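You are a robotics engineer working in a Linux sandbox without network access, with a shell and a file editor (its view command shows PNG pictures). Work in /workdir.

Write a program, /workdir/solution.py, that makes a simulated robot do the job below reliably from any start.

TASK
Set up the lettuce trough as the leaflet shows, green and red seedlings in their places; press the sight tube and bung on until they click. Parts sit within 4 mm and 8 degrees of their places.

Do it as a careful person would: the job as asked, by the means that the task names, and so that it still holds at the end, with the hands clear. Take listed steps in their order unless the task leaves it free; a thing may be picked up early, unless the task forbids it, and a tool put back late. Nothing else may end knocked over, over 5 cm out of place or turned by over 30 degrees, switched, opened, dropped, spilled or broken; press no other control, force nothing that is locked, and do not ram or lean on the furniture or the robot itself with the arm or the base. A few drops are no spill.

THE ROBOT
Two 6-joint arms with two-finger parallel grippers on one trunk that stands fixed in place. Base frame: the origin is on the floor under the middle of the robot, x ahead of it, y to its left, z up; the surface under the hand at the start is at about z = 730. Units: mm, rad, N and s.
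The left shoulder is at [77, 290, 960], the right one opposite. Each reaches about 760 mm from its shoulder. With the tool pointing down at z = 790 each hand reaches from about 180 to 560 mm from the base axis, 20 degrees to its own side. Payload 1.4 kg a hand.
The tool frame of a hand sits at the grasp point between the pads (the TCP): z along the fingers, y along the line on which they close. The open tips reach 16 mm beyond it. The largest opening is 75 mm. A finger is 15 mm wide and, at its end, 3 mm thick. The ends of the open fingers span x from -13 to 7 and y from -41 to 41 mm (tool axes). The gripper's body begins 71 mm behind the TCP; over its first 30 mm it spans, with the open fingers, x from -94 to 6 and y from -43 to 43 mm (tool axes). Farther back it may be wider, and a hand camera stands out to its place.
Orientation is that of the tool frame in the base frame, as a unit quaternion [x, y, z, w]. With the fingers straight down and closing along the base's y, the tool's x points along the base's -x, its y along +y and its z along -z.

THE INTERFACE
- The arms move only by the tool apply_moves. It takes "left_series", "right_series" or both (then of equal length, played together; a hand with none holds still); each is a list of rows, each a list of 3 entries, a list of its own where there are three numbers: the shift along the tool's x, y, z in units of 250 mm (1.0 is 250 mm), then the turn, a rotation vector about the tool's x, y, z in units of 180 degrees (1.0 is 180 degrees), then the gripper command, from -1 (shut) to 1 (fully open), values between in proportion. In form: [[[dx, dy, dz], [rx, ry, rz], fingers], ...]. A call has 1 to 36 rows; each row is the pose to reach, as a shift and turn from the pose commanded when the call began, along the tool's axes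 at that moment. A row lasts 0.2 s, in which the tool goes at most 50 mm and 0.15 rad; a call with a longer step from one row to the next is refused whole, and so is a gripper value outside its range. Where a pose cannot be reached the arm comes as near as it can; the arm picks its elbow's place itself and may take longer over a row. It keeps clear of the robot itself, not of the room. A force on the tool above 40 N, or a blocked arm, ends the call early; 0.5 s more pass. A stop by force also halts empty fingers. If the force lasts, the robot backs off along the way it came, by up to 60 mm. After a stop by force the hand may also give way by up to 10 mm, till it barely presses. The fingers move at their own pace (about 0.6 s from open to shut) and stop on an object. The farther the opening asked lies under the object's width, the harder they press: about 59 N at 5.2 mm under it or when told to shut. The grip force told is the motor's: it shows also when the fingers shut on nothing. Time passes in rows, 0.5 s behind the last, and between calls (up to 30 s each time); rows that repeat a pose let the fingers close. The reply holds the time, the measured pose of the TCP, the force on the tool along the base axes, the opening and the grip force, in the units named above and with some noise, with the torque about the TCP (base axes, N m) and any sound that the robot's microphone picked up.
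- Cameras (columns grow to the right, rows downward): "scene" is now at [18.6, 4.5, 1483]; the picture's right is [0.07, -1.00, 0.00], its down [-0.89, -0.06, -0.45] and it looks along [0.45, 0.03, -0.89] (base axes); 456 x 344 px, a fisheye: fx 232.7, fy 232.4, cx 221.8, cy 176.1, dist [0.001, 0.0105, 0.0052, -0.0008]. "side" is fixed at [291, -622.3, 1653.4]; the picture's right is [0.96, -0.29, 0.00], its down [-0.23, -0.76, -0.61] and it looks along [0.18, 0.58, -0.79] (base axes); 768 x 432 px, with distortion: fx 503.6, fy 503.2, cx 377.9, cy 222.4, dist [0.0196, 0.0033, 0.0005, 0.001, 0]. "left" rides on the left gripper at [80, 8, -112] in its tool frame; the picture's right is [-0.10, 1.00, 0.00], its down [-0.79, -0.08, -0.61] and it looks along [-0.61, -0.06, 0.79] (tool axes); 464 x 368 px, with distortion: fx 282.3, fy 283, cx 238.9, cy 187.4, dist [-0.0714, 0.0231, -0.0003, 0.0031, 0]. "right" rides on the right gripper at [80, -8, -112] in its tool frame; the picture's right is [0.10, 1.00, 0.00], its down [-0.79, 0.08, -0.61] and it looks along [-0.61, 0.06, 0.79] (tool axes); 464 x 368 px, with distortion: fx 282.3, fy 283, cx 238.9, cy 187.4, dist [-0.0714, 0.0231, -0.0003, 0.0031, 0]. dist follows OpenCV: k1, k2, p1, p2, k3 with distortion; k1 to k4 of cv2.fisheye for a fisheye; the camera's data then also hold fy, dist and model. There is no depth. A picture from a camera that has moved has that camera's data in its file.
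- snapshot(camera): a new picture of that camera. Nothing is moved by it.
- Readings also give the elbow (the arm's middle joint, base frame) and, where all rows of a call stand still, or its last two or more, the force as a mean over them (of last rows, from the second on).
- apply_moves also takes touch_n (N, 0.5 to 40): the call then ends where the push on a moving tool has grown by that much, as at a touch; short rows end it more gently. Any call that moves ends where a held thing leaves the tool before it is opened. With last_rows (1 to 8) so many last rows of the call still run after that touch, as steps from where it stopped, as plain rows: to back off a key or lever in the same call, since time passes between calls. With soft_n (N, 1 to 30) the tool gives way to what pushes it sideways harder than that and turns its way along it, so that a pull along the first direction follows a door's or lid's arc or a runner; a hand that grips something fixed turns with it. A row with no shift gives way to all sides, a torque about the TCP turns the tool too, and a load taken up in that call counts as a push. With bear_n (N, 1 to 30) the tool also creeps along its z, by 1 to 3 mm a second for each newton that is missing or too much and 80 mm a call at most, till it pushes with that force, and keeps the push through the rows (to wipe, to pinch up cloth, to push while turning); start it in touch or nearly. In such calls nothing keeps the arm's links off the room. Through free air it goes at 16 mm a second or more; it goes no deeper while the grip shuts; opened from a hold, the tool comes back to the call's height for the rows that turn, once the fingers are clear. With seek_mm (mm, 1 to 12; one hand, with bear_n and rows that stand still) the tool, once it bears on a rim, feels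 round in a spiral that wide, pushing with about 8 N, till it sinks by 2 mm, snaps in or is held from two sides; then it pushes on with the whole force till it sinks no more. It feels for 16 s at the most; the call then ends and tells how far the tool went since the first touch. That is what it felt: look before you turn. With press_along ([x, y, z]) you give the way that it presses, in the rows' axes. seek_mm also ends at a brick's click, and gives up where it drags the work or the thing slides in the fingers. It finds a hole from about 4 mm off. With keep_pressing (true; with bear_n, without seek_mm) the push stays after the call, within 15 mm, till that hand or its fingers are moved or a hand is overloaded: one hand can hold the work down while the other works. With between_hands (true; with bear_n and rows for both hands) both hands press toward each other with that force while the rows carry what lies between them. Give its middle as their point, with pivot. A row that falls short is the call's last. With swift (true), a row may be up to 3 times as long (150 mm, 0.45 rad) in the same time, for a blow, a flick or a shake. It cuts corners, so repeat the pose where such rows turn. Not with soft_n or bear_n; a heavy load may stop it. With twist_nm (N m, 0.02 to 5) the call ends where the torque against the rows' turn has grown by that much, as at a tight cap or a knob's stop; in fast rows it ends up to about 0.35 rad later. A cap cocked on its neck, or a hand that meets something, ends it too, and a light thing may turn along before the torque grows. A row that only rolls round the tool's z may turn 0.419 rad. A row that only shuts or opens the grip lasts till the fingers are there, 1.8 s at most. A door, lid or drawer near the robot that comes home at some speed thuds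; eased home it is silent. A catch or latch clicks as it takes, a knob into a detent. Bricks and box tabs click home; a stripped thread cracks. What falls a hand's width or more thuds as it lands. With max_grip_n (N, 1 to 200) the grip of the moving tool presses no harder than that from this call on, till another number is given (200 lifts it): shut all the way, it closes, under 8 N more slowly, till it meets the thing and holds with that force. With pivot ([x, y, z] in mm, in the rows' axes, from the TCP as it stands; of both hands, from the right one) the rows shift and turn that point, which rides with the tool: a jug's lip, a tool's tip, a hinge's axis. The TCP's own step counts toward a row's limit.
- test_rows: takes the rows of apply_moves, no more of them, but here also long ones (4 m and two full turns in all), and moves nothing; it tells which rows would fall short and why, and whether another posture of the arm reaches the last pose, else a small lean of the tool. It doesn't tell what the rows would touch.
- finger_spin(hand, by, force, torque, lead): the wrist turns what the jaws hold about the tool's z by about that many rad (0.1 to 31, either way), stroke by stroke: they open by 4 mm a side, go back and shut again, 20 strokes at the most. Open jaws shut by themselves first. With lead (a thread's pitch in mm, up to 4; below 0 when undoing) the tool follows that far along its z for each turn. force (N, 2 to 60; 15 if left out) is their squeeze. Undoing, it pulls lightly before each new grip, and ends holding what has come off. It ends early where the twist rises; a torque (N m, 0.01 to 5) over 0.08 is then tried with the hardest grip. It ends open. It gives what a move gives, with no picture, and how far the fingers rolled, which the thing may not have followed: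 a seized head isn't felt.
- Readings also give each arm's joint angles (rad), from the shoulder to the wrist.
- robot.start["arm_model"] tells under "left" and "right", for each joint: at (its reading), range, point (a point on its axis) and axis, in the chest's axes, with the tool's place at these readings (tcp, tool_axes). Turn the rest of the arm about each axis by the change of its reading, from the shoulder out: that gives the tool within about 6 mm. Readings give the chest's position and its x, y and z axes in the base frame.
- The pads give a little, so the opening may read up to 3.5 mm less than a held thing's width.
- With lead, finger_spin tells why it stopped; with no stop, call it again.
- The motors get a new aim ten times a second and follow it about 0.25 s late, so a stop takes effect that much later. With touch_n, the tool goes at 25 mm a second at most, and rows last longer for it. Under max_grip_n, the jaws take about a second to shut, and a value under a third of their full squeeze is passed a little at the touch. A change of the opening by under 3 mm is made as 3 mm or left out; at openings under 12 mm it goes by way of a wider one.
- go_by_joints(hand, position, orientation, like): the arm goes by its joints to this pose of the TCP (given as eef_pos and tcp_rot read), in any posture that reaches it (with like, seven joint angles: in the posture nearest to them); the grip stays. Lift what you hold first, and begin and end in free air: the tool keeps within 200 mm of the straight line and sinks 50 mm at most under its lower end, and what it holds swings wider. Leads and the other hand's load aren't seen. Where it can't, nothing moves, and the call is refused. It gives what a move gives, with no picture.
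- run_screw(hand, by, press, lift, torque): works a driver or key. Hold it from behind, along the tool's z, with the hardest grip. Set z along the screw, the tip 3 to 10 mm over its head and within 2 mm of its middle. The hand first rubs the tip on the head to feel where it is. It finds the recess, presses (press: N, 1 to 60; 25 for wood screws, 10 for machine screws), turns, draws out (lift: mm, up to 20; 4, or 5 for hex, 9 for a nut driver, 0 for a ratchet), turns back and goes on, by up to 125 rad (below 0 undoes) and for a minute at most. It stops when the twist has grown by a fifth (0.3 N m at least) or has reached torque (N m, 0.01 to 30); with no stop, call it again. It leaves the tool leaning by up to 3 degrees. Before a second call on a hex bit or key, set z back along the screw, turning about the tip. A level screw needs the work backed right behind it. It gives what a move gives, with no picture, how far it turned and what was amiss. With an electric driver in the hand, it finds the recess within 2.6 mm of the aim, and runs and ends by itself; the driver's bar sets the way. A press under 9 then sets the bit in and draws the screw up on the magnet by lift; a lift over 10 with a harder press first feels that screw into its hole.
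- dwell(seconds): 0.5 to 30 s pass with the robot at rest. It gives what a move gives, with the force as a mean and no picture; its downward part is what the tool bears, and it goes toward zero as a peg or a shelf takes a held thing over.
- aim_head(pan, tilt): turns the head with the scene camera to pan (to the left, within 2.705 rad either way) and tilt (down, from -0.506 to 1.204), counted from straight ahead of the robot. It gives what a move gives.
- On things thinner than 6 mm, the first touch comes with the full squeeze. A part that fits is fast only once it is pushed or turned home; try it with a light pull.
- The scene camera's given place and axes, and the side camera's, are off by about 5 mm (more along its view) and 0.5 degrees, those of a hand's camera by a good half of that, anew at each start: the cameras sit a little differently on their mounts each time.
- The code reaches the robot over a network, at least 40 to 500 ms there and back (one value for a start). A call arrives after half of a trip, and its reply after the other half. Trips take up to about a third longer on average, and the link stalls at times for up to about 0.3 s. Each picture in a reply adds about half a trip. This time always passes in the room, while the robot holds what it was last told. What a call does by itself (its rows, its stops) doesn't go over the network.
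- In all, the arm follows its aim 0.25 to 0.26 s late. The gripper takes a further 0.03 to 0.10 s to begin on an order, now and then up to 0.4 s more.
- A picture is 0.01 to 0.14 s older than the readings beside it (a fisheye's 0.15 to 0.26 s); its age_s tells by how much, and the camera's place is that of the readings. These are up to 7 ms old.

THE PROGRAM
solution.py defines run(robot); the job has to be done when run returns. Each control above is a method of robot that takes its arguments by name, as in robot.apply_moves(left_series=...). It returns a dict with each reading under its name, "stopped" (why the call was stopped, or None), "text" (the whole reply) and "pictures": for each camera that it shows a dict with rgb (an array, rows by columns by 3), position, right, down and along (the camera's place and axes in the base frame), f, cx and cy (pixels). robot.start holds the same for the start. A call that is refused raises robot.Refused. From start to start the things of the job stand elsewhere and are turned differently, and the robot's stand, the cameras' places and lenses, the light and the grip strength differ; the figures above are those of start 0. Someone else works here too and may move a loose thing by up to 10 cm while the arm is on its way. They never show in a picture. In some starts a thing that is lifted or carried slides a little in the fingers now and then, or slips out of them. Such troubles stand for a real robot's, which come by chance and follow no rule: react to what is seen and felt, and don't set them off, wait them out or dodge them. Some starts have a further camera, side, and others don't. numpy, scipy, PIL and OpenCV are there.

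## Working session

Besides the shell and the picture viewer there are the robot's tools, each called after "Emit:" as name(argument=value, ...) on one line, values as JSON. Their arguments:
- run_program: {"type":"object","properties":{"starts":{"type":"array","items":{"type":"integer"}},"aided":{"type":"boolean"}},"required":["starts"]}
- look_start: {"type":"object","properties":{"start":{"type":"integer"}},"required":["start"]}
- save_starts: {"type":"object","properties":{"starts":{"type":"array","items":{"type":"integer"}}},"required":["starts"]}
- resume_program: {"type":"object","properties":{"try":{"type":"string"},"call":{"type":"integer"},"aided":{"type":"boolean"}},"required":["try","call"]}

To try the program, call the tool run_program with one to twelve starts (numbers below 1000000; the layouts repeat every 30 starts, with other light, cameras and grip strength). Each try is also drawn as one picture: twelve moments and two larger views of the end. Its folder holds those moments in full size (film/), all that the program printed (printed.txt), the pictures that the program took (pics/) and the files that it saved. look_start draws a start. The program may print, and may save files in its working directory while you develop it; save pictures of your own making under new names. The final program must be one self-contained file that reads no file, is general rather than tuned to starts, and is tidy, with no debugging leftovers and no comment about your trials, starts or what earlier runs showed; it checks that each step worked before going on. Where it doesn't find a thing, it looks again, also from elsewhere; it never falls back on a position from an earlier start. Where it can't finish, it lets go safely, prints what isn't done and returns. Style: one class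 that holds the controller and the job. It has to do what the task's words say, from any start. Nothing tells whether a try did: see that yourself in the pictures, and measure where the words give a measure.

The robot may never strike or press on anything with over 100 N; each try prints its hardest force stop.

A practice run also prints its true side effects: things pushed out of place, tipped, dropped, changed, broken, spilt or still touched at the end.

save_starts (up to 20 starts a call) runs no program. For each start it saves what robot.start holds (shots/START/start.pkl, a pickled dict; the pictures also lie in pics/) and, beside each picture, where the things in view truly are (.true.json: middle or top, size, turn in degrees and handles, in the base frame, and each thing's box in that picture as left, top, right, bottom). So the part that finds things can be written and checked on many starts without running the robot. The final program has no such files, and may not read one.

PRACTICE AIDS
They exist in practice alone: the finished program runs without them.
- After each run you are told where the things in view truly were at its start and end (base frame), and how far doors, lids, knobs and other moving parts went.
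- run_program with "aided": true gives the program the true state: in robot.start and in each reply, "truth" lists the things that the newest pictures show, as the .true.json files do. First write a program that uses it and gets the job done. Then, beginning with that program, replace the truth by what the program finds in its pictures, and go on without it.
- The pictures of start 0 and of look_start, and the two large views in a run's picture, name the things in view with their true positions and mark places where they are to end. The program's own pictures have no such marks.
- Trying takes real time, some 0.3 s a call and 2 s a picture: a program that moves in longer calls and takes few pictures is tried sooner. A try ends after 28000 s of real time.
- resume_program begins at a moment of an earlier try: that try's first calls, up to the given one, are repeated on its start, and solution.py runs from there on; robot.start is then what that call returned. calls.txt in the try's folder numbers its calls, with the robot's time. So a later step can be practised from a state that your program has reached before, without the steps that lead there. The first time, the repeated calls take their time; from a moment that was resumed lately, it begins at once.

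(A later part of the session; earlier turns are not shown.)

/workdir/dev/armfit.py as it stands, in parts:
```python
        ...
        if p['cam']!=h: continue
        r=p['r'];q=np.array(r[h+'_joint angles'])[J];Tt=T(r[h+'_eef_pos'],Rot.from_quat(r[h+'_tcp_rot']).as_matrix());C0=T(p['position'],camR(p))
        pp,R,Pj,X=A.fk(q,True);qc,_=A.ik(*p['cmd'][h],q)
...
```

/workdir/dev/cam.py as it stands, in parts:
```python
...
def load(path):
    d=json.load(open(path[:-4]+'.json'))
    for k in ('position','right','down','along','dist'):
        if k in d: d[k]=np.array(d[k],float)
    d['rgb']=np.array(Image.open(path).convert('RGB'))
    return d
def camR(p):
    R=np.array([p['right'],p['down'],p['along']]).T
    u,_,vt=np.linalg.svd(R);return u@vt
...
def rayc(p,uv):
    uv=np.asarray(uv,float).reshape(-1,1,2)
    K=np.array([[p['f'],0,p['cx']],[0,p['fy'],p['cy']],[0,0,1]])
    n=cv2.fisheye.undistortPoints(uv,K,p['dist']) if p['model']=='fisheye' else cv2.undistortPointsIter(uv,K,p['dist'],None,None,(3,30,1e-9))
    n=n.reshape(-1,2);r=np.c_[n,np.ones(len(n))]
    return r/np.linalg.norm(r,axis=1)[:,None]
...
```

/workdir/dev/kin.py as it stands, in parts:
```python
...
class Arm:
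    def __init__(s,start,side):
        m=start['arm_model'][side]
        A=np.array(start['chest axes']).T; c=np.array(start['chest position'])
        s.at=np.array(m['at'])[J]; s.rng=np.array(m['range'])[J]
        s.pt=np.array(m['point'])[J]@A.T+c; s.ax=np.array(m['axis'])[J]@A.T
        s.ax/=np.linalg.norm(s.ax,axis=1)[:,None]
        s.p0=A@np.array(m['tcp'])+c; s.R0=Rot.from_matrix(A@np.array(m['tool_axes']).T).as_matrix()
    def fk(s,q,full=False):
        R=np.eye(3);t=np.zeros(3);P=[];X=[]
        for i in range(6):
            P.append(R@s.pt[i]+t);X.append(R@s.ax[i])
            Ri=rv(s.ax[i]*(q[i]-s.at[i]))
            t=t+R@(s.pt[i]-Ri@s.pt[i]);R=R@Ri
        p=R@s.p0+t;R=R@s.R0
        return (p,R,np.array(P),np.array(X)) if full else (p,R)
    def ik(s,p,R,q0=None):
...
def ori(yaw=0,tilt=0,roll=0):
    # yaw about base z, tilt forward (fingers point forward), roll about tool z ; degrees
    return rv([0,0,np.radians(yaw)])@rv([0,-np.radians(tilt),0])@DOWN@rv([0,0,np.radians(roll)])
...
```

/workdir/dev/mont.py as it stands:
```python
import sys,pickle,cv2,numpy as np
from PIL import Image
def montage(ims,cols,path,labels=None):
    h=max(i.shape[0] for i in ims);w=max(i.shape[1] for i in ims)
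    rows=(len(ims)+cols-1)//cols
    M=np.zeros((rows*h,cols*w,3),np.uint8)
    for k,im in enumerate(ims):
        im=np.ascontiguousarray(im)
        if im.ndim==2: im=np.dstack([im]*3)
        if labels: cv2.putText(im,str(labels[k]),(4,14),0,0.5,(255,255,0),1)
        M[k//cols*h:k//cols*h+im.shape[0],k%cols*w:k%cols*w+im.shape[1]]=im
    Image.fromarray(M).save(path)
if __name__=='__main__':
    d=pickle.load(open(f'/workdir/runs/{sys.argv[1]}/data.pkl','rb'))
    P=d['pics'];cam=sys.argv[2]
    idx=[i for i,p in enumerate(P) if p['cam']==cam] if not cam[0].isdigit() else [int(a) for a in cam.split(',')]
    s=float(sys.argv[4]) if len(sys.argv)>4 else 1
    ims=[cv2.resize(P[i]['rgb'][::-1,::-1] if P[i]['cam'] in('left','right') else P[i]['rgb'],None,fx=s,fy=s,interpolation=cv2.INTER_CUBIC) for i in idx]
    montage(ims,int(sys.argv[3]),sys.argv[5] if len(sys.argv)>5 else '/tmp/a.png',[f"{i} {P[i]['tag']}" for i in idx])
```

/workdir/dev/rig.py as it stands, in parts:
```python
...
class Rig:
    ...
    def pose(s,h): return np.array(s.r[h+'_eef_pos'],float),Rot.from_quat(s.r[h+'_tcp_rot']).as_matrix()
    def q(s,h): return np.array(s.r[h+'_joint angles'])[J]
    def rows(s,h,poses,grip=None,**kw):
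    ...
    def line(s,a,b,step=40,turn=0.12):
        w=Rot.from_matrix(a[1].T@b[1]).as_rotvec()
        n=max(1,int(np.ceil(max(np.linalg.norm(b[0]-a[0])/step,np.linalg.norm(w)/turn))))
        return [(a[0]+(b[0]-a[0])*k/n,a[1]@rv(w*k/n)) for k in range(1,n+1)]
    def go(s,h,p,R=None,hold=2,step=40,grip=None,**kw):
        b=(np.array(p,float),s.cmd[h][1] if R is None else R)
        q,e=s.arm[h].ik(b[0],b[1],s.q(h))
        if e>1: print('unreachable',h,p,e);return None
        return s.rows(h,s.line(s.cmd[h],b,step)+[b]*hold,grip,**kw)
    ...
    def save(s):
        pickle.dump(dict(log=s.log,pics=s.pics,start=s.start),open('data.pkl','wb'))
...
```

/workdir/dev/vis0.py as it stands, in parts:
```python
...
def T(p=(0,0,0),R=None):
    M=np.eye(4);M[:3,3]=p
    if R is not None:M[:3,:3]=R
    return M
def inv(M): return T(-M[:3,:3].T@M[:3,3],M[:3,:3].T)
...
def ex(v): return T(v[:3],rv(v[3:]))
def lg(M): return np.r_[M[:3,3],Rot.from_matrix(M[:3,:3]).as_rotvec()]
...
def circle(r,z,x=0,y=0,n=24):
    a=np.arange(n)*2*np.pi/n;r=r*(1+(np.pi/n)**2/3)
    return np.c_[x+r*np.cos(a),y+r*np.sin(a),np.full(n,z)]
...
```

Emit:
run_program(starts=[3])

```text
start 3: the program ran to its end; ended at 161 s after 132 calls; force stops 0; side effects: none; picture: runs/006_start3/film.png
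truly, at the start (base frame, mm): lettuce trough middle [488.0, 30.0, 773.0], turned -90.0 degrees; level float middle [645.0, -205.0, 783.0], turned -90.0 degrees; trough lid middle [662.0, 30.0, 755.0], turned -90.0 degrees; net cup middle [465.0, 265.0, 761.0], turned -90.0 degrees; green lettuce seedling middle [465.0, -280.0, 777.0], turned -90.0 degrees; net cup middle [465.0, 340.0, 761.0], turned -90.0 degrees; red lettuce seedling middle [465.0, -205.0, 777.0], turned -40.0 degrees; net cup middle [465.0, 415.0, 761.0], turned -90.0 degrees; green lettuce seedling middle [545.0, -280.0, 777.0], turned 10.0 degrees; net cup middle [545.0, 265.0, 761.0], turned -90.0 degrees; red lettuce seedling middle [465.0, -355.0, 777.0], turned 60.0 degrees; net cup middle [545.0, 340.0, 761.0], turned -90.0 degrees; green lettuce seedling middle [545.0, -355.0, 777.0], turned 110.0 degrees; net cup middle [545.0, 415.0, 761.0], turned -90.0 degrees; red lettuce seedling middle [545.0, -205.0, 777.0], turned 160.0 degrees; sight tube middle [645.0, -280.0, 762.0], turned -90.0 degrees
truly, at the end (base frame, mm): lettuce trough middle [488.0, 30.0, 773.0], turned -90.0 degrees; level float middle [645.0, -205.0, 783.0], turned -90.0 degrees; trough lid middle [662.0, 30.0, 755.0], turned -90.0 degrees; net cup middle [465.0, 265.0, 761.0], turned -90.0 degrees; green lettuce seedling middle [465.0, -280.0, 777.0], turned -90.0 degrees; net cup middle [465.0, 340.0, 761.0], turned -90.0 degrees; red lettuce seedling middle [465.0, -205.0, 777.0], turned -40.0 degrees; net cup middle [465.0, 415.0, 761.0], turned -90.0 degrees; green lettuce seedling middle [545.0, -280.0, 777.0], turned 10.0 degrees; net cup middle [545.0, 265.0, 761.0], turned -90.0 degrees; red lettuce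 seedling middle [465.0, -355.0, 777.0], turned 60.0 degrees; net cup middle [545.0, 340.0, 761.0], turned -90.0 degrees; green lettuce seedling middle [545.0, -355.0, 777.0], turned 110.0 degrees; net cup middle [545.0, 415.0, 761.0], turned -90.0 degrees; red lettuce seedling middle [545.0, -205.0, 777.0], turned 160.0 degrees; sight tube middle [645.0, -280.0, 762.0], turned -90.0 degrees
.  24.  21.]
dwell 5 [ 14. -25. -37.  35.  24.  21.]
left 40 118.3 [ 14. -23. -37.  35.  24.  21.] [  2. -17.  -3.   5.   4.   7.] [1.5, -0.5, 0.2]
left 32 119.2 [ 11. -23. -37.  35.  23.  21.] [ 2. -9.  5. -3. -1.  1.] [2.6, -1.8, -0.7]
left 24 120.0 [ 11. -23. -37.  35.  23.  21.] [ -2.  -1.  13. -11.  -6.  -5.] [1.9, -0.6, 0.8]
left 16 120.9 [  9. -22. -34.  34.  19.  20.] [ -3.   6.  18. -18.  -8.  -9.] [1.8, -0.7, 0.8]
left 8 121.8 [  9. -22. -25.  28.  17.  20.] [ -6.  14.  17. -20. -11. -15.] [0.4, -0.2, 1.2]
left 0 122.7 [  6. -20.  -9.  20.  10.  11.] [ -6.  20.   9. -20. -10. -11.] [2.2, -0.7, 1.3]
left -8 123.5 [  6. -20.  -7.  11.  10.   9.] [ -9.  28.  15. -19. -16. -15.] [-0.5, -0.5, 1.0]
left -16 124.3 [ -1. -10.  -4.   6.  -2.   1.] [ -6.  26.  20. -22.  -9. -13.] [-0.9, -0.4, 1.3]
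left -24 125.3 [-3. -3. 14. -7. -7. -1.] [ -7.  27.  10. -17. -10. -16.] [0.4, -1.3, 0.7]
left -32 126.2 [ -8.   6.  15. -12. -18. -10.] [ -5.  26.  17. -20.  -4. -13.] [0.7, -0.3, 1.8]
left -40 127.0 [-10.  11.  26. -21. -19. -13.] [ -6.  29.  14. -19.  -9. -15.] [0.4, -0.7, 1.4]
left -48 128.0 [-15.  18.  41. -36. -30. -22.] [ -4.  30.   7. -12.  -4. -12.] [0.1, -0.7, 1.2]
dwell 1 [-15.  22.  41. -36. -28. -22.]
dwell 5 [-17.  24.  41. -36. -28. -22.]
left -40 136.2 [-15.  22.  41. -35. -28. -22.] [-1. 18. -1. -5.  0. -6.] [-1.9, 0.7, 1.6]
left -32 137.0 [-14.  22.  41. -35. -26. -22.] [ 1. 10. -9.  3.  4. -1.] [-0.7, 0.7, -0.1]
left -24 137.8 [-12.  20.  41. -35. -26. -20.] [  2.   4. -17.  11.   9.   3.] [-1.2, 0.8, -1.0]
left -16 138.7 [-10.  20.  40. -33. -23. -20.] [  3.  -4. -24.  17.  12.   8.] [-3.0, 0.9, -1.5]
left -8 139.6 [-10.  18.  21. -19. -18. -13.] [  7. -10. -13.  11.  12.   7.] [-2.2, 1.4, -0.4]
left 0 140.4 [ -7.  18.  19. -17. -14. -12.] [  7. -18. -19.  17.  14.  12.] [0.1, -0.4, -1.9]
left 8 141.2 [ -1.  18.  19. -14.  -5.  -6.] [  4. -26. -27.  22.  11.  11.] [-0.3, 0.6, -1.7]
left 48 142.1 [ 13. -15. -28.  27.  14.  15.] [  6. -33. -20.  21.  20.  18.] [-0.5, 1.5, -0.8]
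left 48 142.9 [ 14. -27. -35.  35.  19.  21.] [  5. -21. -13.  13.  15.  12.] [0.2, 0.7, -1.3]
left -48 144.1 [-15.  20.  38. -22. -19. -15.] [ -4.  28.  10. -26. -15. -19.] [0.4, 0.1, 0.4]
left -48 144.9 [-17.  25.  38. -28. -26. -24.] [ -2.  23.  10. -20.  -8. -10.] [-0.7, 0.4, 1.1]
left 0 146.0 [ -7.  22.  21. -15. -14. -13.] [  7. -22. -21.  15.  14.  13.] [-1.5, 0.1, -1.5]
left 0 146.8 [ -5.  20.  15.  -8. -12. -12.] [  5. -20. -15.   8.  12.  12.] [-1.4, 1.4, -0.7]
```

```bash
cd /workdir/dev; head -80 ../runs/006_start3/printed.txt; python3 mont.py 006_start3 0,2,3,4,5,7,8,9 4 1
```

```text
right 8 4.2 [ -3. -15.   9.  19.  -3.  -6.] [  6.   7. -17. -11.   9.  12.] [-2.7, -1.1, -0.7]
right 16 5.1 [ -3. -15.   2.  19.  -1.  -1.] [  9.  -1. -18.  -3.  12.  13.] [-1.7, -2.1, 0.2]
right 24 5.9 [  2. -15. -14.  19.   6.   4.] [  8.  -9. -10.   5.  11.  13.] [-1.6, -0.8, -1.3]
right 32 6.9 [  4. -15. -21.  26.  13.  11.] [  9. -17. -11.   6.  10.  12.] [-0.4, -0.1, -1.1]
right 40 7.9 [ 11. -15. -31.  35.  21.  20.] [  5. -25.  -9.   5.   7.   8.] [-0.8, -0.9, -1.7]
right 48 8.8 [ 11. -17. -31.  33.  25.  24.] [  8. -31. -17.  15.   9.  10.] [0.3, -0.7, -1.6]
dwell 1 [ 11. -18. -31.  33.  25.  24.]
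dwell 5 [ 12. -20. -33.  33.  27.  24.]
right 40 16.9 [ 12. -20. -33.  35.  25.  24.] [  4. -20.  -7.   5.   3.   4.] [-0.4, -0.7, -0.9]
right 32 17.9 [ 11. -20. -33.  33.  23.  24.] [  2. -12.   1.  -1.  -0.  -1.] [0.8, 0.4, 0.0]
right 24 18.7 [ 11. -20. -33.  33.  23.  24.] [-1. -4.  9. -9. -6. -7.] [0.8, 0.5, 0.1]
right 16 19.5 [  9. -20. -26.  29.  23.  22.] [ -3.   4.  10. -13. -12. -10.] [1.4, -0.3, 0.7]
right 8 20.4 [  7. -18. -24.  26.  20.  15.] [ -4.  10.  16. -18. -14.  -9.] [0.8, 0.5, 0.5]
right 0 21.3 [  7. -18. -14.  19.  14.  13.] [ -7.  18.  14. -19. -14. -13.] [0.8, 0.7, 1.1]
right -8 22.1 [  7. -18.  -0.   5.   9.  10.] [-10.  26.   8. -13. -14. -15.] [-0.4, 0.1, 0.7]
right -16 23.0 [ 2. -4. -0.  1.  2.  3.] [ -8.  20.  16. -17. -13. -14.] [-0.4, 0.8, 0.8]
right -24 23.9 [-3. -1.  9. -7. -7. -4.] [ -7.  25.  15. -17. -10. -12.] [0.1, -0.4, 0.6]
right -32 24.7 [ -3.   4.  23. -18. -10. -10.] [-10.  28.   9. -14. -12. -12.] [0.3, 0.3, 0.9]
right -40 25.5 [ -8.  15.  30. -28. -15. -15.] [ -8.  25.  10. -12. -13. -13.] [0.3, 0.0, 0.4]
right -48 26.6 [-10.  22.  42. -37. -21. -20.] [ -9.  26.   6. -11. -12. -13.] [-0.9, 0.1, 1.3]
dwell 1 [-14.  25.  42. -37. -24. -22.]
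dwell 5 [-14.  27.  44. -37. -24. -22.]
right -40 34.7 [-14.  25.  44. -37. -24. -22.] [-2. 15. -4. -3. -4. -6.] [-0.6, -0.4, -0.2]
right -32 35.6 [-12.  25.  42. -37. -22. -22.] [ -1.   7. -10.   5.  -0.  -0.] [-1.2, 0.2, -0.3]
right -24 36.4 [-10.  25.  42. -37. -21. -22.] [  0.  -1. -18.  13.   4.   6.] [-1.9, -0.9, -0.7]
right -16 37.2 [ -8.  25.  32. -28. -21. -20.] [  2.  -9. -16.  12.  10.   9.] [-0.7, 0.1, -1.1]
right -8 38.1 [ -8.  25.  28. -23. -12. -13.] [  5. -17. -20.  15.   7.   8.] [-0.8, -0.4, -0.9]
right 0 38.9 [ -8.  25.  16. -11. -10.  -8.] [  8. -25. -16.  11.  10.   8.] [-1.0, -0.5, -0.7]
right 8 39.7 [-5. 24.  9. -2. -7. -3.] [  8. -32. -17.  10.  13.   9.] [-0.6, 0.1, -2.0]
right 48 40.5 [ 12. -20. -21.  21.  18.  20.] [  7. -28. -27.  27.  16.  14.] [0.2, 0.3, -1.0]
right 48 41.4 [ 14. -29. -28.  31.  23.  27.] [  5. -19. -20.  17.  11.   7.] [0.3, -1.1, -1.2]
right -48 42.4 [-10.  24.  42. -23. -12. -11.] [ -9.  24.   6. -25. -21. -22.] [0.0, 0.4, -0.2]
right -48 43.2 [-12.  31.  47. -35. -22. -22.] [ -7.  17.   1. -13. -11. -11.] [-0.7, 0.4, 0.2]
right 0 44.4 [ -7.  29.  18. -20. -14. -10.] [  7. -29. -18.  20.  14.  10.] [-0.5, -0.4, -1.4]
right 0 45.2 [ -7.  27.  18. -18. -10.  -6.] [  7. -27. -18.  18.  10.   6.] [0.4, -0.1, -0.2]
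right 8 48.3 [ 0. 19. -4. -4. -9. -5.] [  3. -27.  -4.  12.  14.  10.] [2.7, -1.2, -0.7]
right 16 49.2 [ 3. 14. -6.  8.  2. -2.] [  3. -30. -10.   8.   9.  13.] [0.9, -0.1, -0.5]
right 24 50.0 [ 3.  5. -8. 15.  5.  2.] [  7. -29. -16.   9.  12.  15.] [-0.3, 0.6, -0.9]
right 32 50.8 [  5.  -5. -13.  22.  10.   9.] [  8. -27. -19.  10.  12.  13.] [0.1, -0.7, -1.0]
right 40 51.7 [  5. -10. -24.  33.  14.  17.] [ 11. -30. -16.   7.  14.  11.] [0.0, 0.1, -1.5]
right 48 52.5 [  9. -17. -32.  38.  21.  21.] [ 10. -31. -16.  10.  12.  12.] [0.8, -0.6, -0.8]
dwell 1 [ 10. -19. -34.  40.  22.  23.]
dwell 5 [ 10. -21. -36.  40.  22.  23.]
right 40 60.6 [ 10. -21. -36.  40.  21.  23.] [  6. -19.  -4.   0.   7.   5.] [0.0, 0.2, -0.9]
right 32 61.6 [ 10. -21. -36.  38.  21.  23.] [  3. -11.   4.  -6.   1.  -1.] [1.5, 0.9, 0.9]
right 24 62.5 [  9. -21. -34.  35.  21.  23.] [  1.  -3.  10. -11.  -4.  -6.] [1.7, -1.0, 0.2]
right 16 63.3 [  7. -21. -34.  35.  19.  19.] [ -1.   5.  18. -19.  -8.  -8.] [0.4, 0.2, 0.7]
right 8 64.1 [  7. -19. -25.  26.  19.  17.] [ -4.  11.  17. -18. -14. -12.] [-0.2, -0.1, 0.5]
right 0 65.0 [  5. -19. -11.  12.  12.  10.] [ -5.  19.  11. -12. -12. -10.] [1.1, -0.5, 0.3]
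right -8 65.8 [  5.  -9. -11.   8.   7.   3.] [ -8.  17.  19. -16. -13.  -9.] [0.2, 1.2, 1.2]
right -16 66.6 [ 0. -5. -3.  1.  0. -2.] [ -6.  21.  19. -17. -11.  -9.] [1.4, 0.2, 1.1]
right -24 67.5 [-2.  9.  4. -6. -5. -3.] [ -8.  15.  20. -18. -12. -14.] [-0.1, 0.7, 0.9]
right -32 68.3 [ -5.  11.  18. -16. -12. -12.] [ -8.  21.  14. -16. -11. -11.] [-0.6, 0.1, 1.4]
right -40 69.1 [ -7.  16.  31. -28. -14. -14.] [ -9.  24.   9. -12. -14. -14.] [0.4, -0.3, 0.0]
right -48 70.0 [-10.  30.  31. -32. -21. -26.] [ -9.  18.  17. -16. -13.  -8.] [0.0, 0.9, 1.0]
dwell 1 [-12.  31.  32. -33. -23. -28.]
dwell 5 [-12.  31.  34. -33. -23. -28.]
right -40 78.0 [-12.  31.  34. -33. -23. -28.] [-4.  9.  6. -7. -5. -0.] [-0.3, 0.0, 0.1]
right -32 78.9 [-10.  31.  34. -32. -23. -26.] [-3.  1. -2.  0.  0.  3.] [-1.4, 0.4, -0.7]
right -24 79.7 [ -9.  31.  32. -32. -21. -24.] [-1. -7. -8.  8.  4.  7.] [-0.4, 0.8, -0.8]
right -16 80.5 [ -7.  31.  32. -26. -19. -21.] [  1. -15. -16.  10.   8.  10.] [-0.9, -0.4, -1.1]
right -8 81.4 [ -7.  30.  22. -16. -18. -19.] [  4. -22. -14.   8.  12.  13.] [-0.5, -0.3, -1.6]
right 0 82.2 [ -7.  30.  17. -11. -14. -12.] [  7. -30. -17.  11.  14.  12.] [-0.4, -0.8, -0.8]
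right 8 83.1 [-5. 21.  6. -0. -4. -3.] [  8. -29. -14.   8.   9.   8.] [-0.3, 0.3, -0.9]
right 48 83.9 [ 10. -24. -32.  29.  17.  16.] [  9. -24. -16.  19.  16.  17.] [-1.4, -0.1, -1.1]
right 48 84.7 [ 10. -28. -38.  42.  22.  21.] [  9. -20. -10.   6.  11.  12.] [0.8, -0.4, -1.2]
right -48 85.8 [-10.  35.  31. -18. -14. -16.] [ -9.  13.  17. -30. -20. -18.] [0.0, 0.3, -1.2]
right -48 86.6 [-12.  37.  32. -33. -21. -24.] [ -7.  11.  16. -15. -13. -10.] [-0.1, 0.1, 0.7]
right 0 87.4 [ -7.  33.  15. -13. -12. -16.] [  7. -33. -15.  13.  12.  16.] [0.3, -0.6, -2.0]
right 0 88.2 [ -7.  28.  10.  -4. -11. -12.] [  7. -28. -10.   4.  11.  12.] [-0.7, -0.4, -0.9]
left 8 105.9 [ -1. -20.   8.  21.  -7. -10.] [  4.  12. -16. -13.  13.  15.] [-4.6, 1.6, -1.1]
left 16 106.7 [  0. -20.  -2.  21.  -2.  -5.] [  6.   4. -14.  -5.  13.  16.] [-3.5, 1.2, -0.2]
left 24 107.5 [  4. -22.  -4.  23.   7.   4.] [  5.  -2. -20.   1.  10.  12.] [-2.5, 1.1, -1.3]
left 32 108.6 [  9. -22. -27.  25.  14.  11.] [  4. -10.  -5.   7.   8.  11.] [-2.1, 1.2, -1.5]
left 40 109.4 [  9. -23. -27.  25.  14.  13.] [  7. -17. -13.  15.  14.  15.] [-0.4, 0.0, -1.0]
left 48 110.3 [ 14. -23. -27.  30.  23.  20.] [  5. -25. -21.  18.  11.  13.] [-0.9, 1.0, -1.7]
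dwell 1 [ 14. -23. -34.  35.  24.  21.]
dwell 5 [ 14. -25. -37.  35.  24.  21.]
left 40 118.3 [ 14. -23. -37.  35.  24.  21.] [  2. -17.  -3.   5.   4.   7.] [1.5, -0.5, 0.2]
left 32 119.2 [ 11. -23. -37.  35.  23.  21.] [ 2. -9.  5. -3. -1.  1.] [2.6, -1.8, -0.7]
```

View /tmp/a.png

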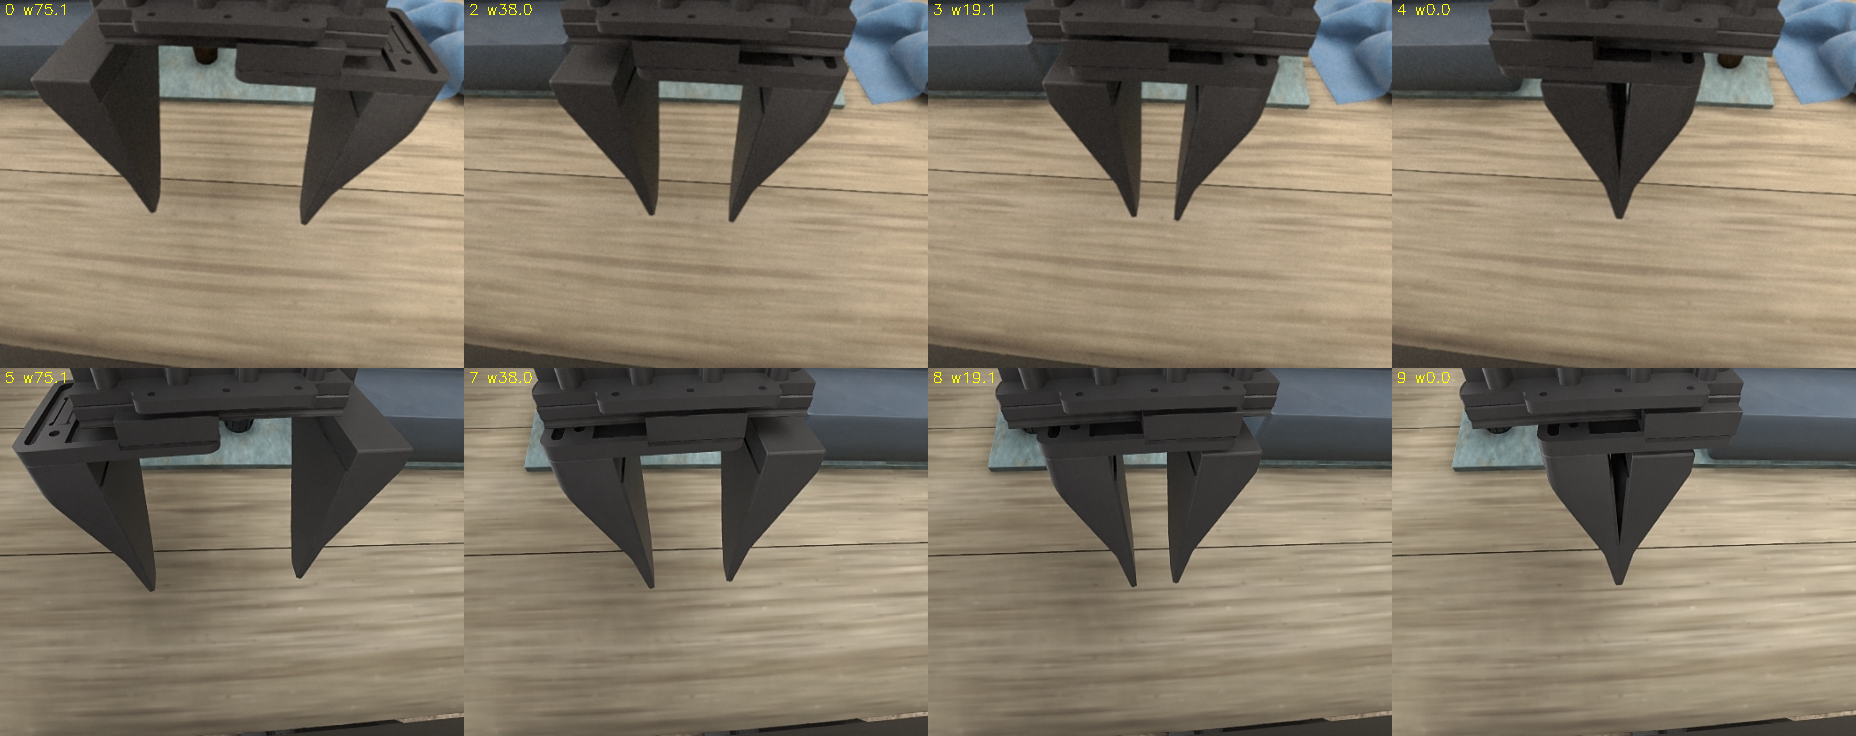

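```bash
cd /workdir/dev; cat > stiff.py <<'E'
import pickle,sys,numpy as np
from kin import *
np.set_printoptions(precision=2,suppress=True,linewidth=170)
for run in sys.argv[1:]:
  D=pickle.load(open(f'/workdir/runs/{run}/data.pkl','rb'))
  for h in('right','left'):
    A=Arm(D['start'],h);X=[];Y=[]
    for l in D['log']:
        if l['h']!=h: continue
        r=l['r'];q=np.array(r[h+'_joint angles'])[J];qc,e=A.ik(*l['poses'][-1],q)
        p,R,P,Ax=A.fk(q,True);F=np.array(r.get(h+'_mean force',r[h+'_wrist_force']));M=np.array(r[h+'_ft_torque'])
        X.append(qc-q);Y.append(np.cross(Ax,p-P)@F/1000+Ax@M)
    X=np.array(X);Y=np.array(Y)
    if len(X)<5: continue
    for j in range(6):
        c=np.linalg.lstsq(np.c_[X[:,j],np.ones(len(X))],Y[:,j],rcond=None)[0]
        print(run,h,j,c,np.std(Y[:,j]-c[0]*X[:,j]).round(2),np.std(Y[:,j]).round(2))
E
python3 stiff.py 005_start8 006_start3
```

```text
005_start8 right 0 [-14.46   0.03] 0.09 0.11
005_start8 right 1 [12.47  0.29] 0.45 0.5
005_start8 right 2 [-29.35   0.32] 0.82 0.9
005_start8 right 3 [-8.59  0.25] 0.77 0.78
005_start8 right 4 [-1.89  0.  ] 0.04 0.04
005_start8 right 5 [-1.76  0.01] 0.04 0.04
005_start8 left 0 [-19.63   0.03] 0.11 0.14
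005_start8 left 1 [11.05  0.16] 0.5 0.55
005_start8 left 2 [-40.46   0.14] 0.42 0.86
005_start8 left 3 [4.32 0.3 ] 0.68 0.69
005_start8 left 4 [-2.28 -0.01] 0.05 0.05
005_start8 left 5 [-2.28  0.01] 0.03 0.03
006_start3 right 0 [-12.42  -0.01] 0.19 0.21
006_start3 right 1 [-12.97   0.06] 0.28 0.37
006_start3 right 2 [-23.72   0.02] 0.31 0.44
006_start3 right 3 [2.38 0.01] 0.28 0.28
006_start3 right 4 [1.24 0.01] 0.08 0.08
006_start3 right 5 [-2.73  0.  ] 0.03 0.04
006_start3 left 0 [-16.5    0.02] 0.23 0.24
006_start3 left 1 [-22.3    0.08] 0.51 0.67
006_start3 left 2 [-45.63   0.  ] 0.34 0.73
006_start3 left 3 [5.72 0.06] 0.44 0.45
006_start3 left 4 [ 0.76 -0.01] 0.07 0.08
006_start3 left 5 [-3.84  0.01] 0.03 0.05
```

```bash
cd /workdir && cat > solution.py <<'E'
import sys
sys.path.insert(0,'/workdir/dev')
from rig import *
def run(robot):
    g=Rig(robot);rs=np.random.RandomState(1)
    np.set_printoptions(precision=1,suppress=True,linewidth=170)
    FR=np.array([8,27,18,18,12,12])/1000.
    for h,p,y,t in(('right',[530,-100,900],20,30),('left',[620,80,870],-10,45)):
        A=g.arm[h]
        g.go(h,p,ori(y,t));qb,_=A.ik(*g.cmd[h],g.q(h))
        def play(Q,**kw):
            g.rows(h,[A.fk(q) for q in Q],**kw)
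        def err(q0):
            return np.r_[(g.q(h)-q0)*1000,g.pose(h)[0]-A.fk(q0)[0]]
        sg=np.array([1,1,-1,-1,1,1])
        def dith(a0,a1,n,rep=1): return lambda q0:[q0]+[q0+sg*FR*a*(-1)**k for k,a in enumerate(np.linspace(a0,a1,n)) for _ in range(rep)]+[q0]
        def ramp(d,n): return lambda q0:[q0-sg*(FR+d)/2,q0-sg*(FR+d),q0-sg*(FR+d)]+[q0+sg*(FR*.7-d*(1-k/n)) for k in range(1,n+1)]+[q0+sg*FR*.7,q0+sg*FR*.7,q0]
        for name,f in(('dith 2-1 x12',dith(2,1,12)),('dith 2-1 x30',dith(2,1,30)),('dith 1.5-.8 x16 rep2',dith(1.5,.8,16,2)),('dith 2.4-1.4 x20',dith(2.4,1.4,20)),('ramp 20/2',ramp(.02,2)),('ramp 30/4',ramp(.03,4))):
            E=[]
            for k in range(8):
                q0=qb+rs.uniform(-1,1,6)*.012
                try: play(f(q0))
                except robot.Refused as e: print(e);break
                E.append(err(q0))
            if E: print(h,name,'mean',np.mean(E,0),'sd',np.std(E,0))
        g.go(h,[250,450 if h=='left' else -450,980],ori(0,0),grip=1)
    g.save()
E
```

```text
(no output)
```

Emit:
run_program(starts=[3])

```text
start 3: the program ran to its end; ended at 460 s after 100 calls; force stops 0; side effects: none; picture: runs/007_start3/film.png
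truly, at the start (base frame, mm): lettuce trough middle [488.0, 30.0, 773.0], turned -90.0 degrees; level float middle [645.0, -205.0, 783.0], turned -90.0 degrees; trough lid middle [662.0, 30.0, 755.0], turned -90.0 degrees; net cup middle [465.0, 265.0, 761.0], turned -90.0 degrees; green lettuce seedling middle [465.0, -280.0, 777.0], turned -90.0 degrees; net cup middle [465.0, 340.0, 761.0], turned -90.0 degrees; red lettuce seedling middle [465.0, -205.0, 777.0], turned -40.0 degrees; net cup middle [465.0, 415.0, 761.0], turned -90.0 degrees; green lettuce seedling middle [545.0, -280.0, 777.0], turned 10.0 degrees; net cup middle [545.0, 265.0, 761.0], turned -90.0 degrees; red lettuce seedling middle [465.0, -355.0, 777.0], turned 60.0 degrees; net cup middle [545.0, 340.0, 761.0], turned -90.0 degrees; green lettuce seedling middle [545.0, -355.0, 777.0], turned 110.0 degrees; net cup middle [545.0, 415.0, 761.0], turned -90.0 degrees; red lettuce seedling middle [545.0, -205.0, 777.0], turned 160.0 degrees; sight tube middle [645.0, -280.0, 762.0], turned -90.0 degrees
truly, at the end (base frame, mm): lettuce trough middle [488.0, 30.0, 773.0], turned -90.0 degrees; level float middle [645.0, -205.0, 783.0], turned -90.0 degrees; trough lid middle [662.0, 30.0, 755.0], turned -90.0 degrees; net cup middle [465.0, 265.0, 761.0], turned -90.0 degrees; green lettuce seedling middle [465.0, -280.0, 777.0], turned -90.0 degrees; net cup middle [465.0, 340.0, 761.0], turned -90.0 degrees; red lettuce seedling middle [465.0, -205.0, 777.0], turned -40.0 degrees; net cup middle [465.0, 415.0, 761.0], turned -90.0 degrees; green lettuce seedling middle [545.0, -280.0, 777.0], turned 10.0 degrees; net cup middle [545.0, 265.0, 761.0], turned -90.0 degrees; red lettuce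 seedling middle [465.0, -355.0, 777.0], turned 60.0 degrees; net cup middle [545.0, 340.0, 761.0], turned -90.0 degrees; green lettuce seedling middle [545.0, -355.0, 777.0], turned 110.0 degrees; net cup middle [545.0, 415.0, 761.0], turned -90.0 degrees; red lettuce seedling middle [545.0, -205.0, 777.0], turned 160.0 degrees; sight tube middle [645.0, -280.0, 762.0], turned -90.0 degrees
right dith 2-1 x12 mean [ 0.1  8.5 -0.4 -1.5 -0.5  1.3 -0.2  0.3 -4. ] sd [1.8 4.6 2.4 3.  2.5 2.  0.7 1.1 1.4]
right dith 2-1 x30 mean [ 0.4  6.6  0.1 -1.4  0.4  1.6 -0.3  0.2 -3.2] sd [3.  4.6 3.  3.4 2.7 1.6 1.  1.1 2.1]
right dith 1.5-.8 x16 rep2 mean [-0.7  4.   4.2  1.2 -0.1  0.2 -1.4 -0.9 -3.3] sd [1.  1.9 3.8 3.2 1.2 0.6 1.  0.6 0.7]
right dith 2.4-1.4 x20 mean [-0.3  8.9  2.  -0.4 -0.2  1.1 -1.  -0.5 -4.9] sd [1.4 3.5 1.8 2.2 1.8 1.9 0.6 0.7 1.7]
right ramp 20/2 mean [-2.5 -3.5  4.8  5.3 -2.4 -1.8 -1.8 -1.6 -0.2] sd [1.3 0.9 2.6 2.8 2.7 1.7 0.5 0.3 0.6]
right ramp 30/4 mean [-4.2 -2.4  5.1  6.6 -5.8 -2.7 -2.2 -2.3 -1.1] sd [0.4 2.  3.8 3.7 2.3 1.9 0.5 0.4 0.6]
left dith 2-1 x12 mean [ 0.8  5.8  4.2 -3.5 -1.6  1.3 -1.2 -0.6 -4.7] sd [1.8 6.5 3.4 4.1 2.6 4.6 1.7 1.3 4.4]
left dith 2-1 x30 mean [ 0.1  6.5  2.3 -2.8 -2.   2.4 -0.8 -0.4 -4.3] sd [1.2 5.4 3.2 2.6 1.8 3.9 0.9 1.1 2.6]
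left dith 1.5-.8 x16 rep2 mean [-0.   2.3  4.1 -0.6 -1.8  0.7 -1.3  0.2 -3. ] sd [1.5 1.8 2.7 2.3 1.5 1.  0.9 0.5 1.6]
left dith 2.4-1.4 x20 mean [ 0.6  8.9  6.2 -3.2 -1.   2.1 -1.9 -0.1 -6.8] sd [1.2 3.7 2.9 2.7 1.2 1.7 1.1 0.7 2.2]
left ramp 20/2 mean [ 0.7 -7.8  3.5 10.4 -5.1 -3.4 -2.6 -0.2  1.5] sd [1.2 2.3 5.5 2.2 1.9 1.6 1.  0.8 1.1]
left ramp 30/4 mean [-0.1 -6.1  6.1  9.  -4.1 -3.3 -2.8  0.8  0.2] sd [0.3 1.6 3.7 3.3 1.3 1.2 0.8 0.4 0.5]
```

```bash
cd /workdir/dev; cat > /tmp/f.py <<'E'
import sys;sys.path.insert(0,'/workdir/dev')
from vis0 import *
from cam import rayc
import pickle
np.set_printoptions(precision=1,suppress=True,linewidth=170)
P=pickle.load(open('/workdir/runs/006_start3/data.pkl','rb'))['pics']
from mont import montage
ims=[]
for i in (0,3):
    p=P[i];im=p['rgb'][::-1,::-1][:240];im=(255*(im/255.)**.55).astype(np.uint8)
    im=cv2.resize(im,None,fx=3,fy=3,interpolation=cv2.INTER_CUBIC)
    for x in range(0,464,20):
        cv2.line(im,(x*3+1,0),(x*3+1,6),(255,255,0));cv2.putText(im,str(x),(x*3-10,18),0,.35,(255,255,0))
        for y in range(20,240,20): cv2.circle(im,(x*3+1,y*3+1),1,(0,255,255),-1)
    for y in range(20,240,20): cv2.putText(im,str(y),(0,y*3+4),0,.35,(255,255,0))
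    ims.append(im)
montage(ims,1,'/tmp/a.png')
for h in('left','right'):
    M=[]
    for s in range(40):
        st=pickle.load(open(f'/workdir/shots/{s}/start.pkl','rb'));p=st['pictures'][h];m=st['arm_model'][h]
        Tt=T(np.array(st[h+'_eef_pos']),Rot.from_matrix(np.array(m['tool_axes']).T).as_matrix())
        M.append(lg(inv(Tt)@T(p['position'],camR(p))))
    print(h,np.mean(M,0)*[1,1,1,1e3,1e3,1e3],np.std(M,0)*[1,1,1,1e3,1e3,1e3])
E
python3 /tmp/f.py
```

```text
left [  80.1    7.8 -112.8 -496.7 -547.6 1602. ] [0.4 0.3 0.3 1.1 1.  0.9]
right [  80.1   -7.8 -112.  -533.8 -483.9 1415.8] [0.4 0.3 0.2 1.1 0.9 0.8]
```

View /tmp/a.png

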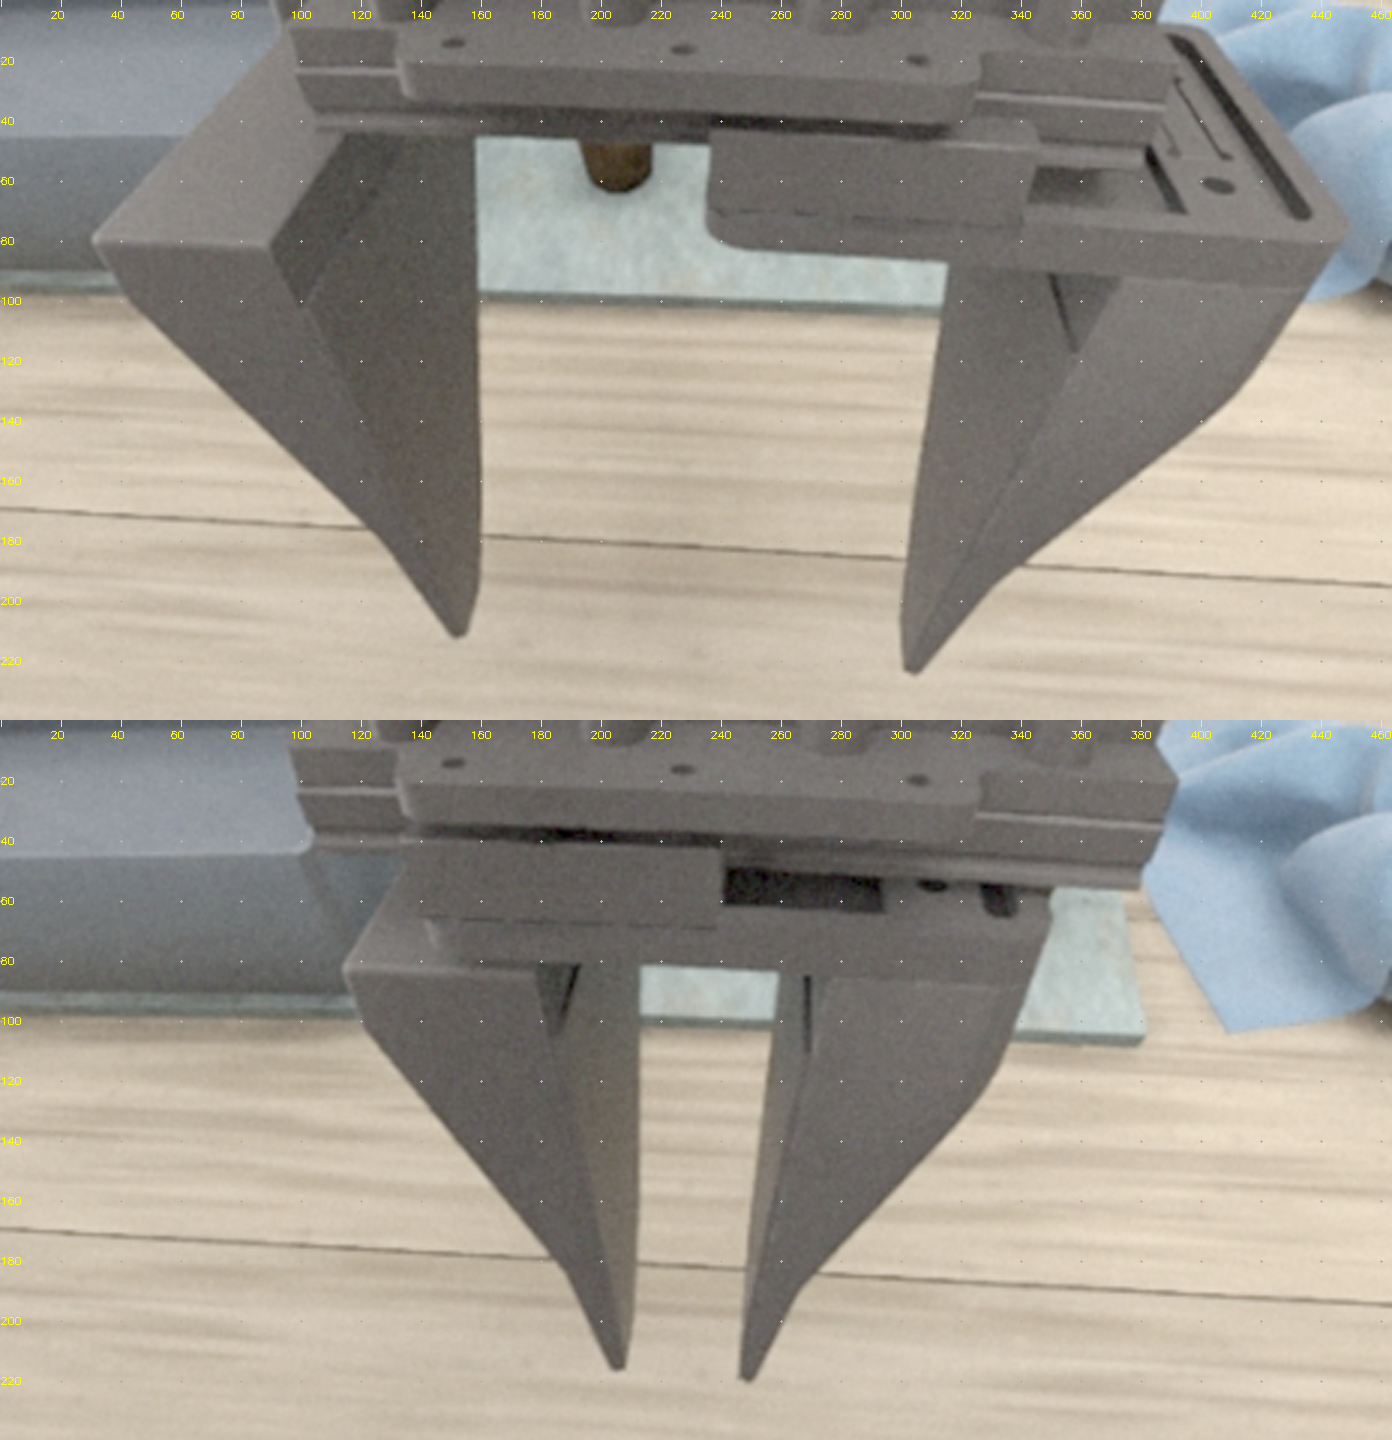

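```bash
cd /workdir/dev; cat > fing.py <<'E'
from vis0 import *
from cam import rayc
import pickle
from mont import montage
np.set_printoptions(precision=1,suppress=True,linewidth=170)
P=pickle.load(open('/workdir/runs/006_start3/data.pkl','rb'))['pics']
MOUNT={'left':ex(np.array([80.1,7.8,-112.8,-.4967,-.5476,1.602])),'right':ex(np.array([80.1,-7.8,-112,-.5338,-.4839,1.4158]))}
p=P[0];M=MOUNT['right']
def r(u): return M[:3,:3]@rayc(p,[(463-u[0],367-u[1])])[0]
def tri(a,b,sg):
    A=np.zeros((3,3));c=np.zeros(3)
    for u,w in((a,75.1),(b,19.1)):
        d=r(u);Q=np.eye(3)-np.outer(d,d);A+=Q;c+=Q@(M[:3,3]-[0,sg*w/2,0])
    return np.linalg.solve(A,c)
def pl(a,y,sg):
    d=r(a);o=M[:3,3]-[0,sg*75.1/2,0];return o+d*(y-o[1])/d[1]
if __name__=='__main__':
    for a,b in[((160,175),(212,178)),((159,198),(211,202)),((155,211),(208,216)),((150,211),(203,216)),((127,178),(188,181)),((44,101),(121,103)),((30,79),(114,82)),((90,82),(178,84)),((101,103),(185,105))]: print('A',tri(a,b,1))
    for a,b in[((302,180),(249.5,180)),((300,205),(246.5,208)),((301,223),(246.5,219)),((306,224),(251,220)),((332,194),(265,191)),((410,134),(324,128)),((424,115),(335,111)),((449,75),(350,62)),((235,78),(143,72)),((358,116),(269,111))]: print('B',tri(a,b,-1))
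    print([pl(a,0.5,1) for a in[(158,45),(159,100),(160,150),(160,175),(159,198),(155,211)]])
    print([pl(a,-.5,-1) for a in[(316,88),(308,135),(302,180),(300,205),(301,223)]])
    print(pl((93,10),20,1),pl((403,14),-20,-1))
    for u in[(104,43),(380,56),(392,19),(97,5)]:
        d=r(u);print(M[:3,3]+d*(-71-M[2,3])/d[2],M[:3,3]+d*(6-M[0,3])/d[0])
E
python3 fing.py
```

```text
A [-10.6  -2.    5.5]
A [-0.6 -2.5 13. ]
A [ 6.8 -1.8 14.6]
A [ 7.2  0.7 14.3]
A [  6.    6.  -12.2]
A [  6.3  24.6 -53.4]
A [  7.9  23.6 -62.9]
A [  7.4   3.7 -62.6]
A [  8.4   2.1 -55.5]
B [-13.7  -2.7   6.6]
B [-0.2 -2.  11.6]
B [ 6.5 -2.6 15. ]
B [ 7.4 -4.9 14. ]
B [ 10.   -8.6 -16.2]
B [  9.2 -23.7 -51.4]
B [  6.9 -25.9 -57. ]
B [  5.9 -25.7 -71.6]
B [  5.4  33.8 -64.9]
B [  7.7  -5.4 -55.5]
[array([-53.1,   0.5, -44. ]), array([-38.8,   0.5, -21.4]), array([-24.3,   0.5,   1.2]), array([-15.7,   0.5,  12.6]), array([-6.2,  0.5, 21.8]), array([ 2.8,  0.5, 21.3])]
[array([-31. ,  -0.5, -39.4]), array([-21.6,  -0.5, -19.7]), array([-8.3, -0.5, -1.8]), array([ 1.4, -0.5,  5.9]), array([11.2, -0.5,  6.5])]
[-37.7  20.  -65.9] [-23.1 -20.  -75.1]
[ -0.3  36.8 -71. ] [  6.   33.3 -74.2]
[ -1.5 -45.9 -71. ] [  6.  -42.4 -74.8]
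[-29.1 -57.4 -71. ] [  6.  -41.5 -84.2]
[-29.3  50.7 -71. ] [  6.   31.8 -84.2]
```

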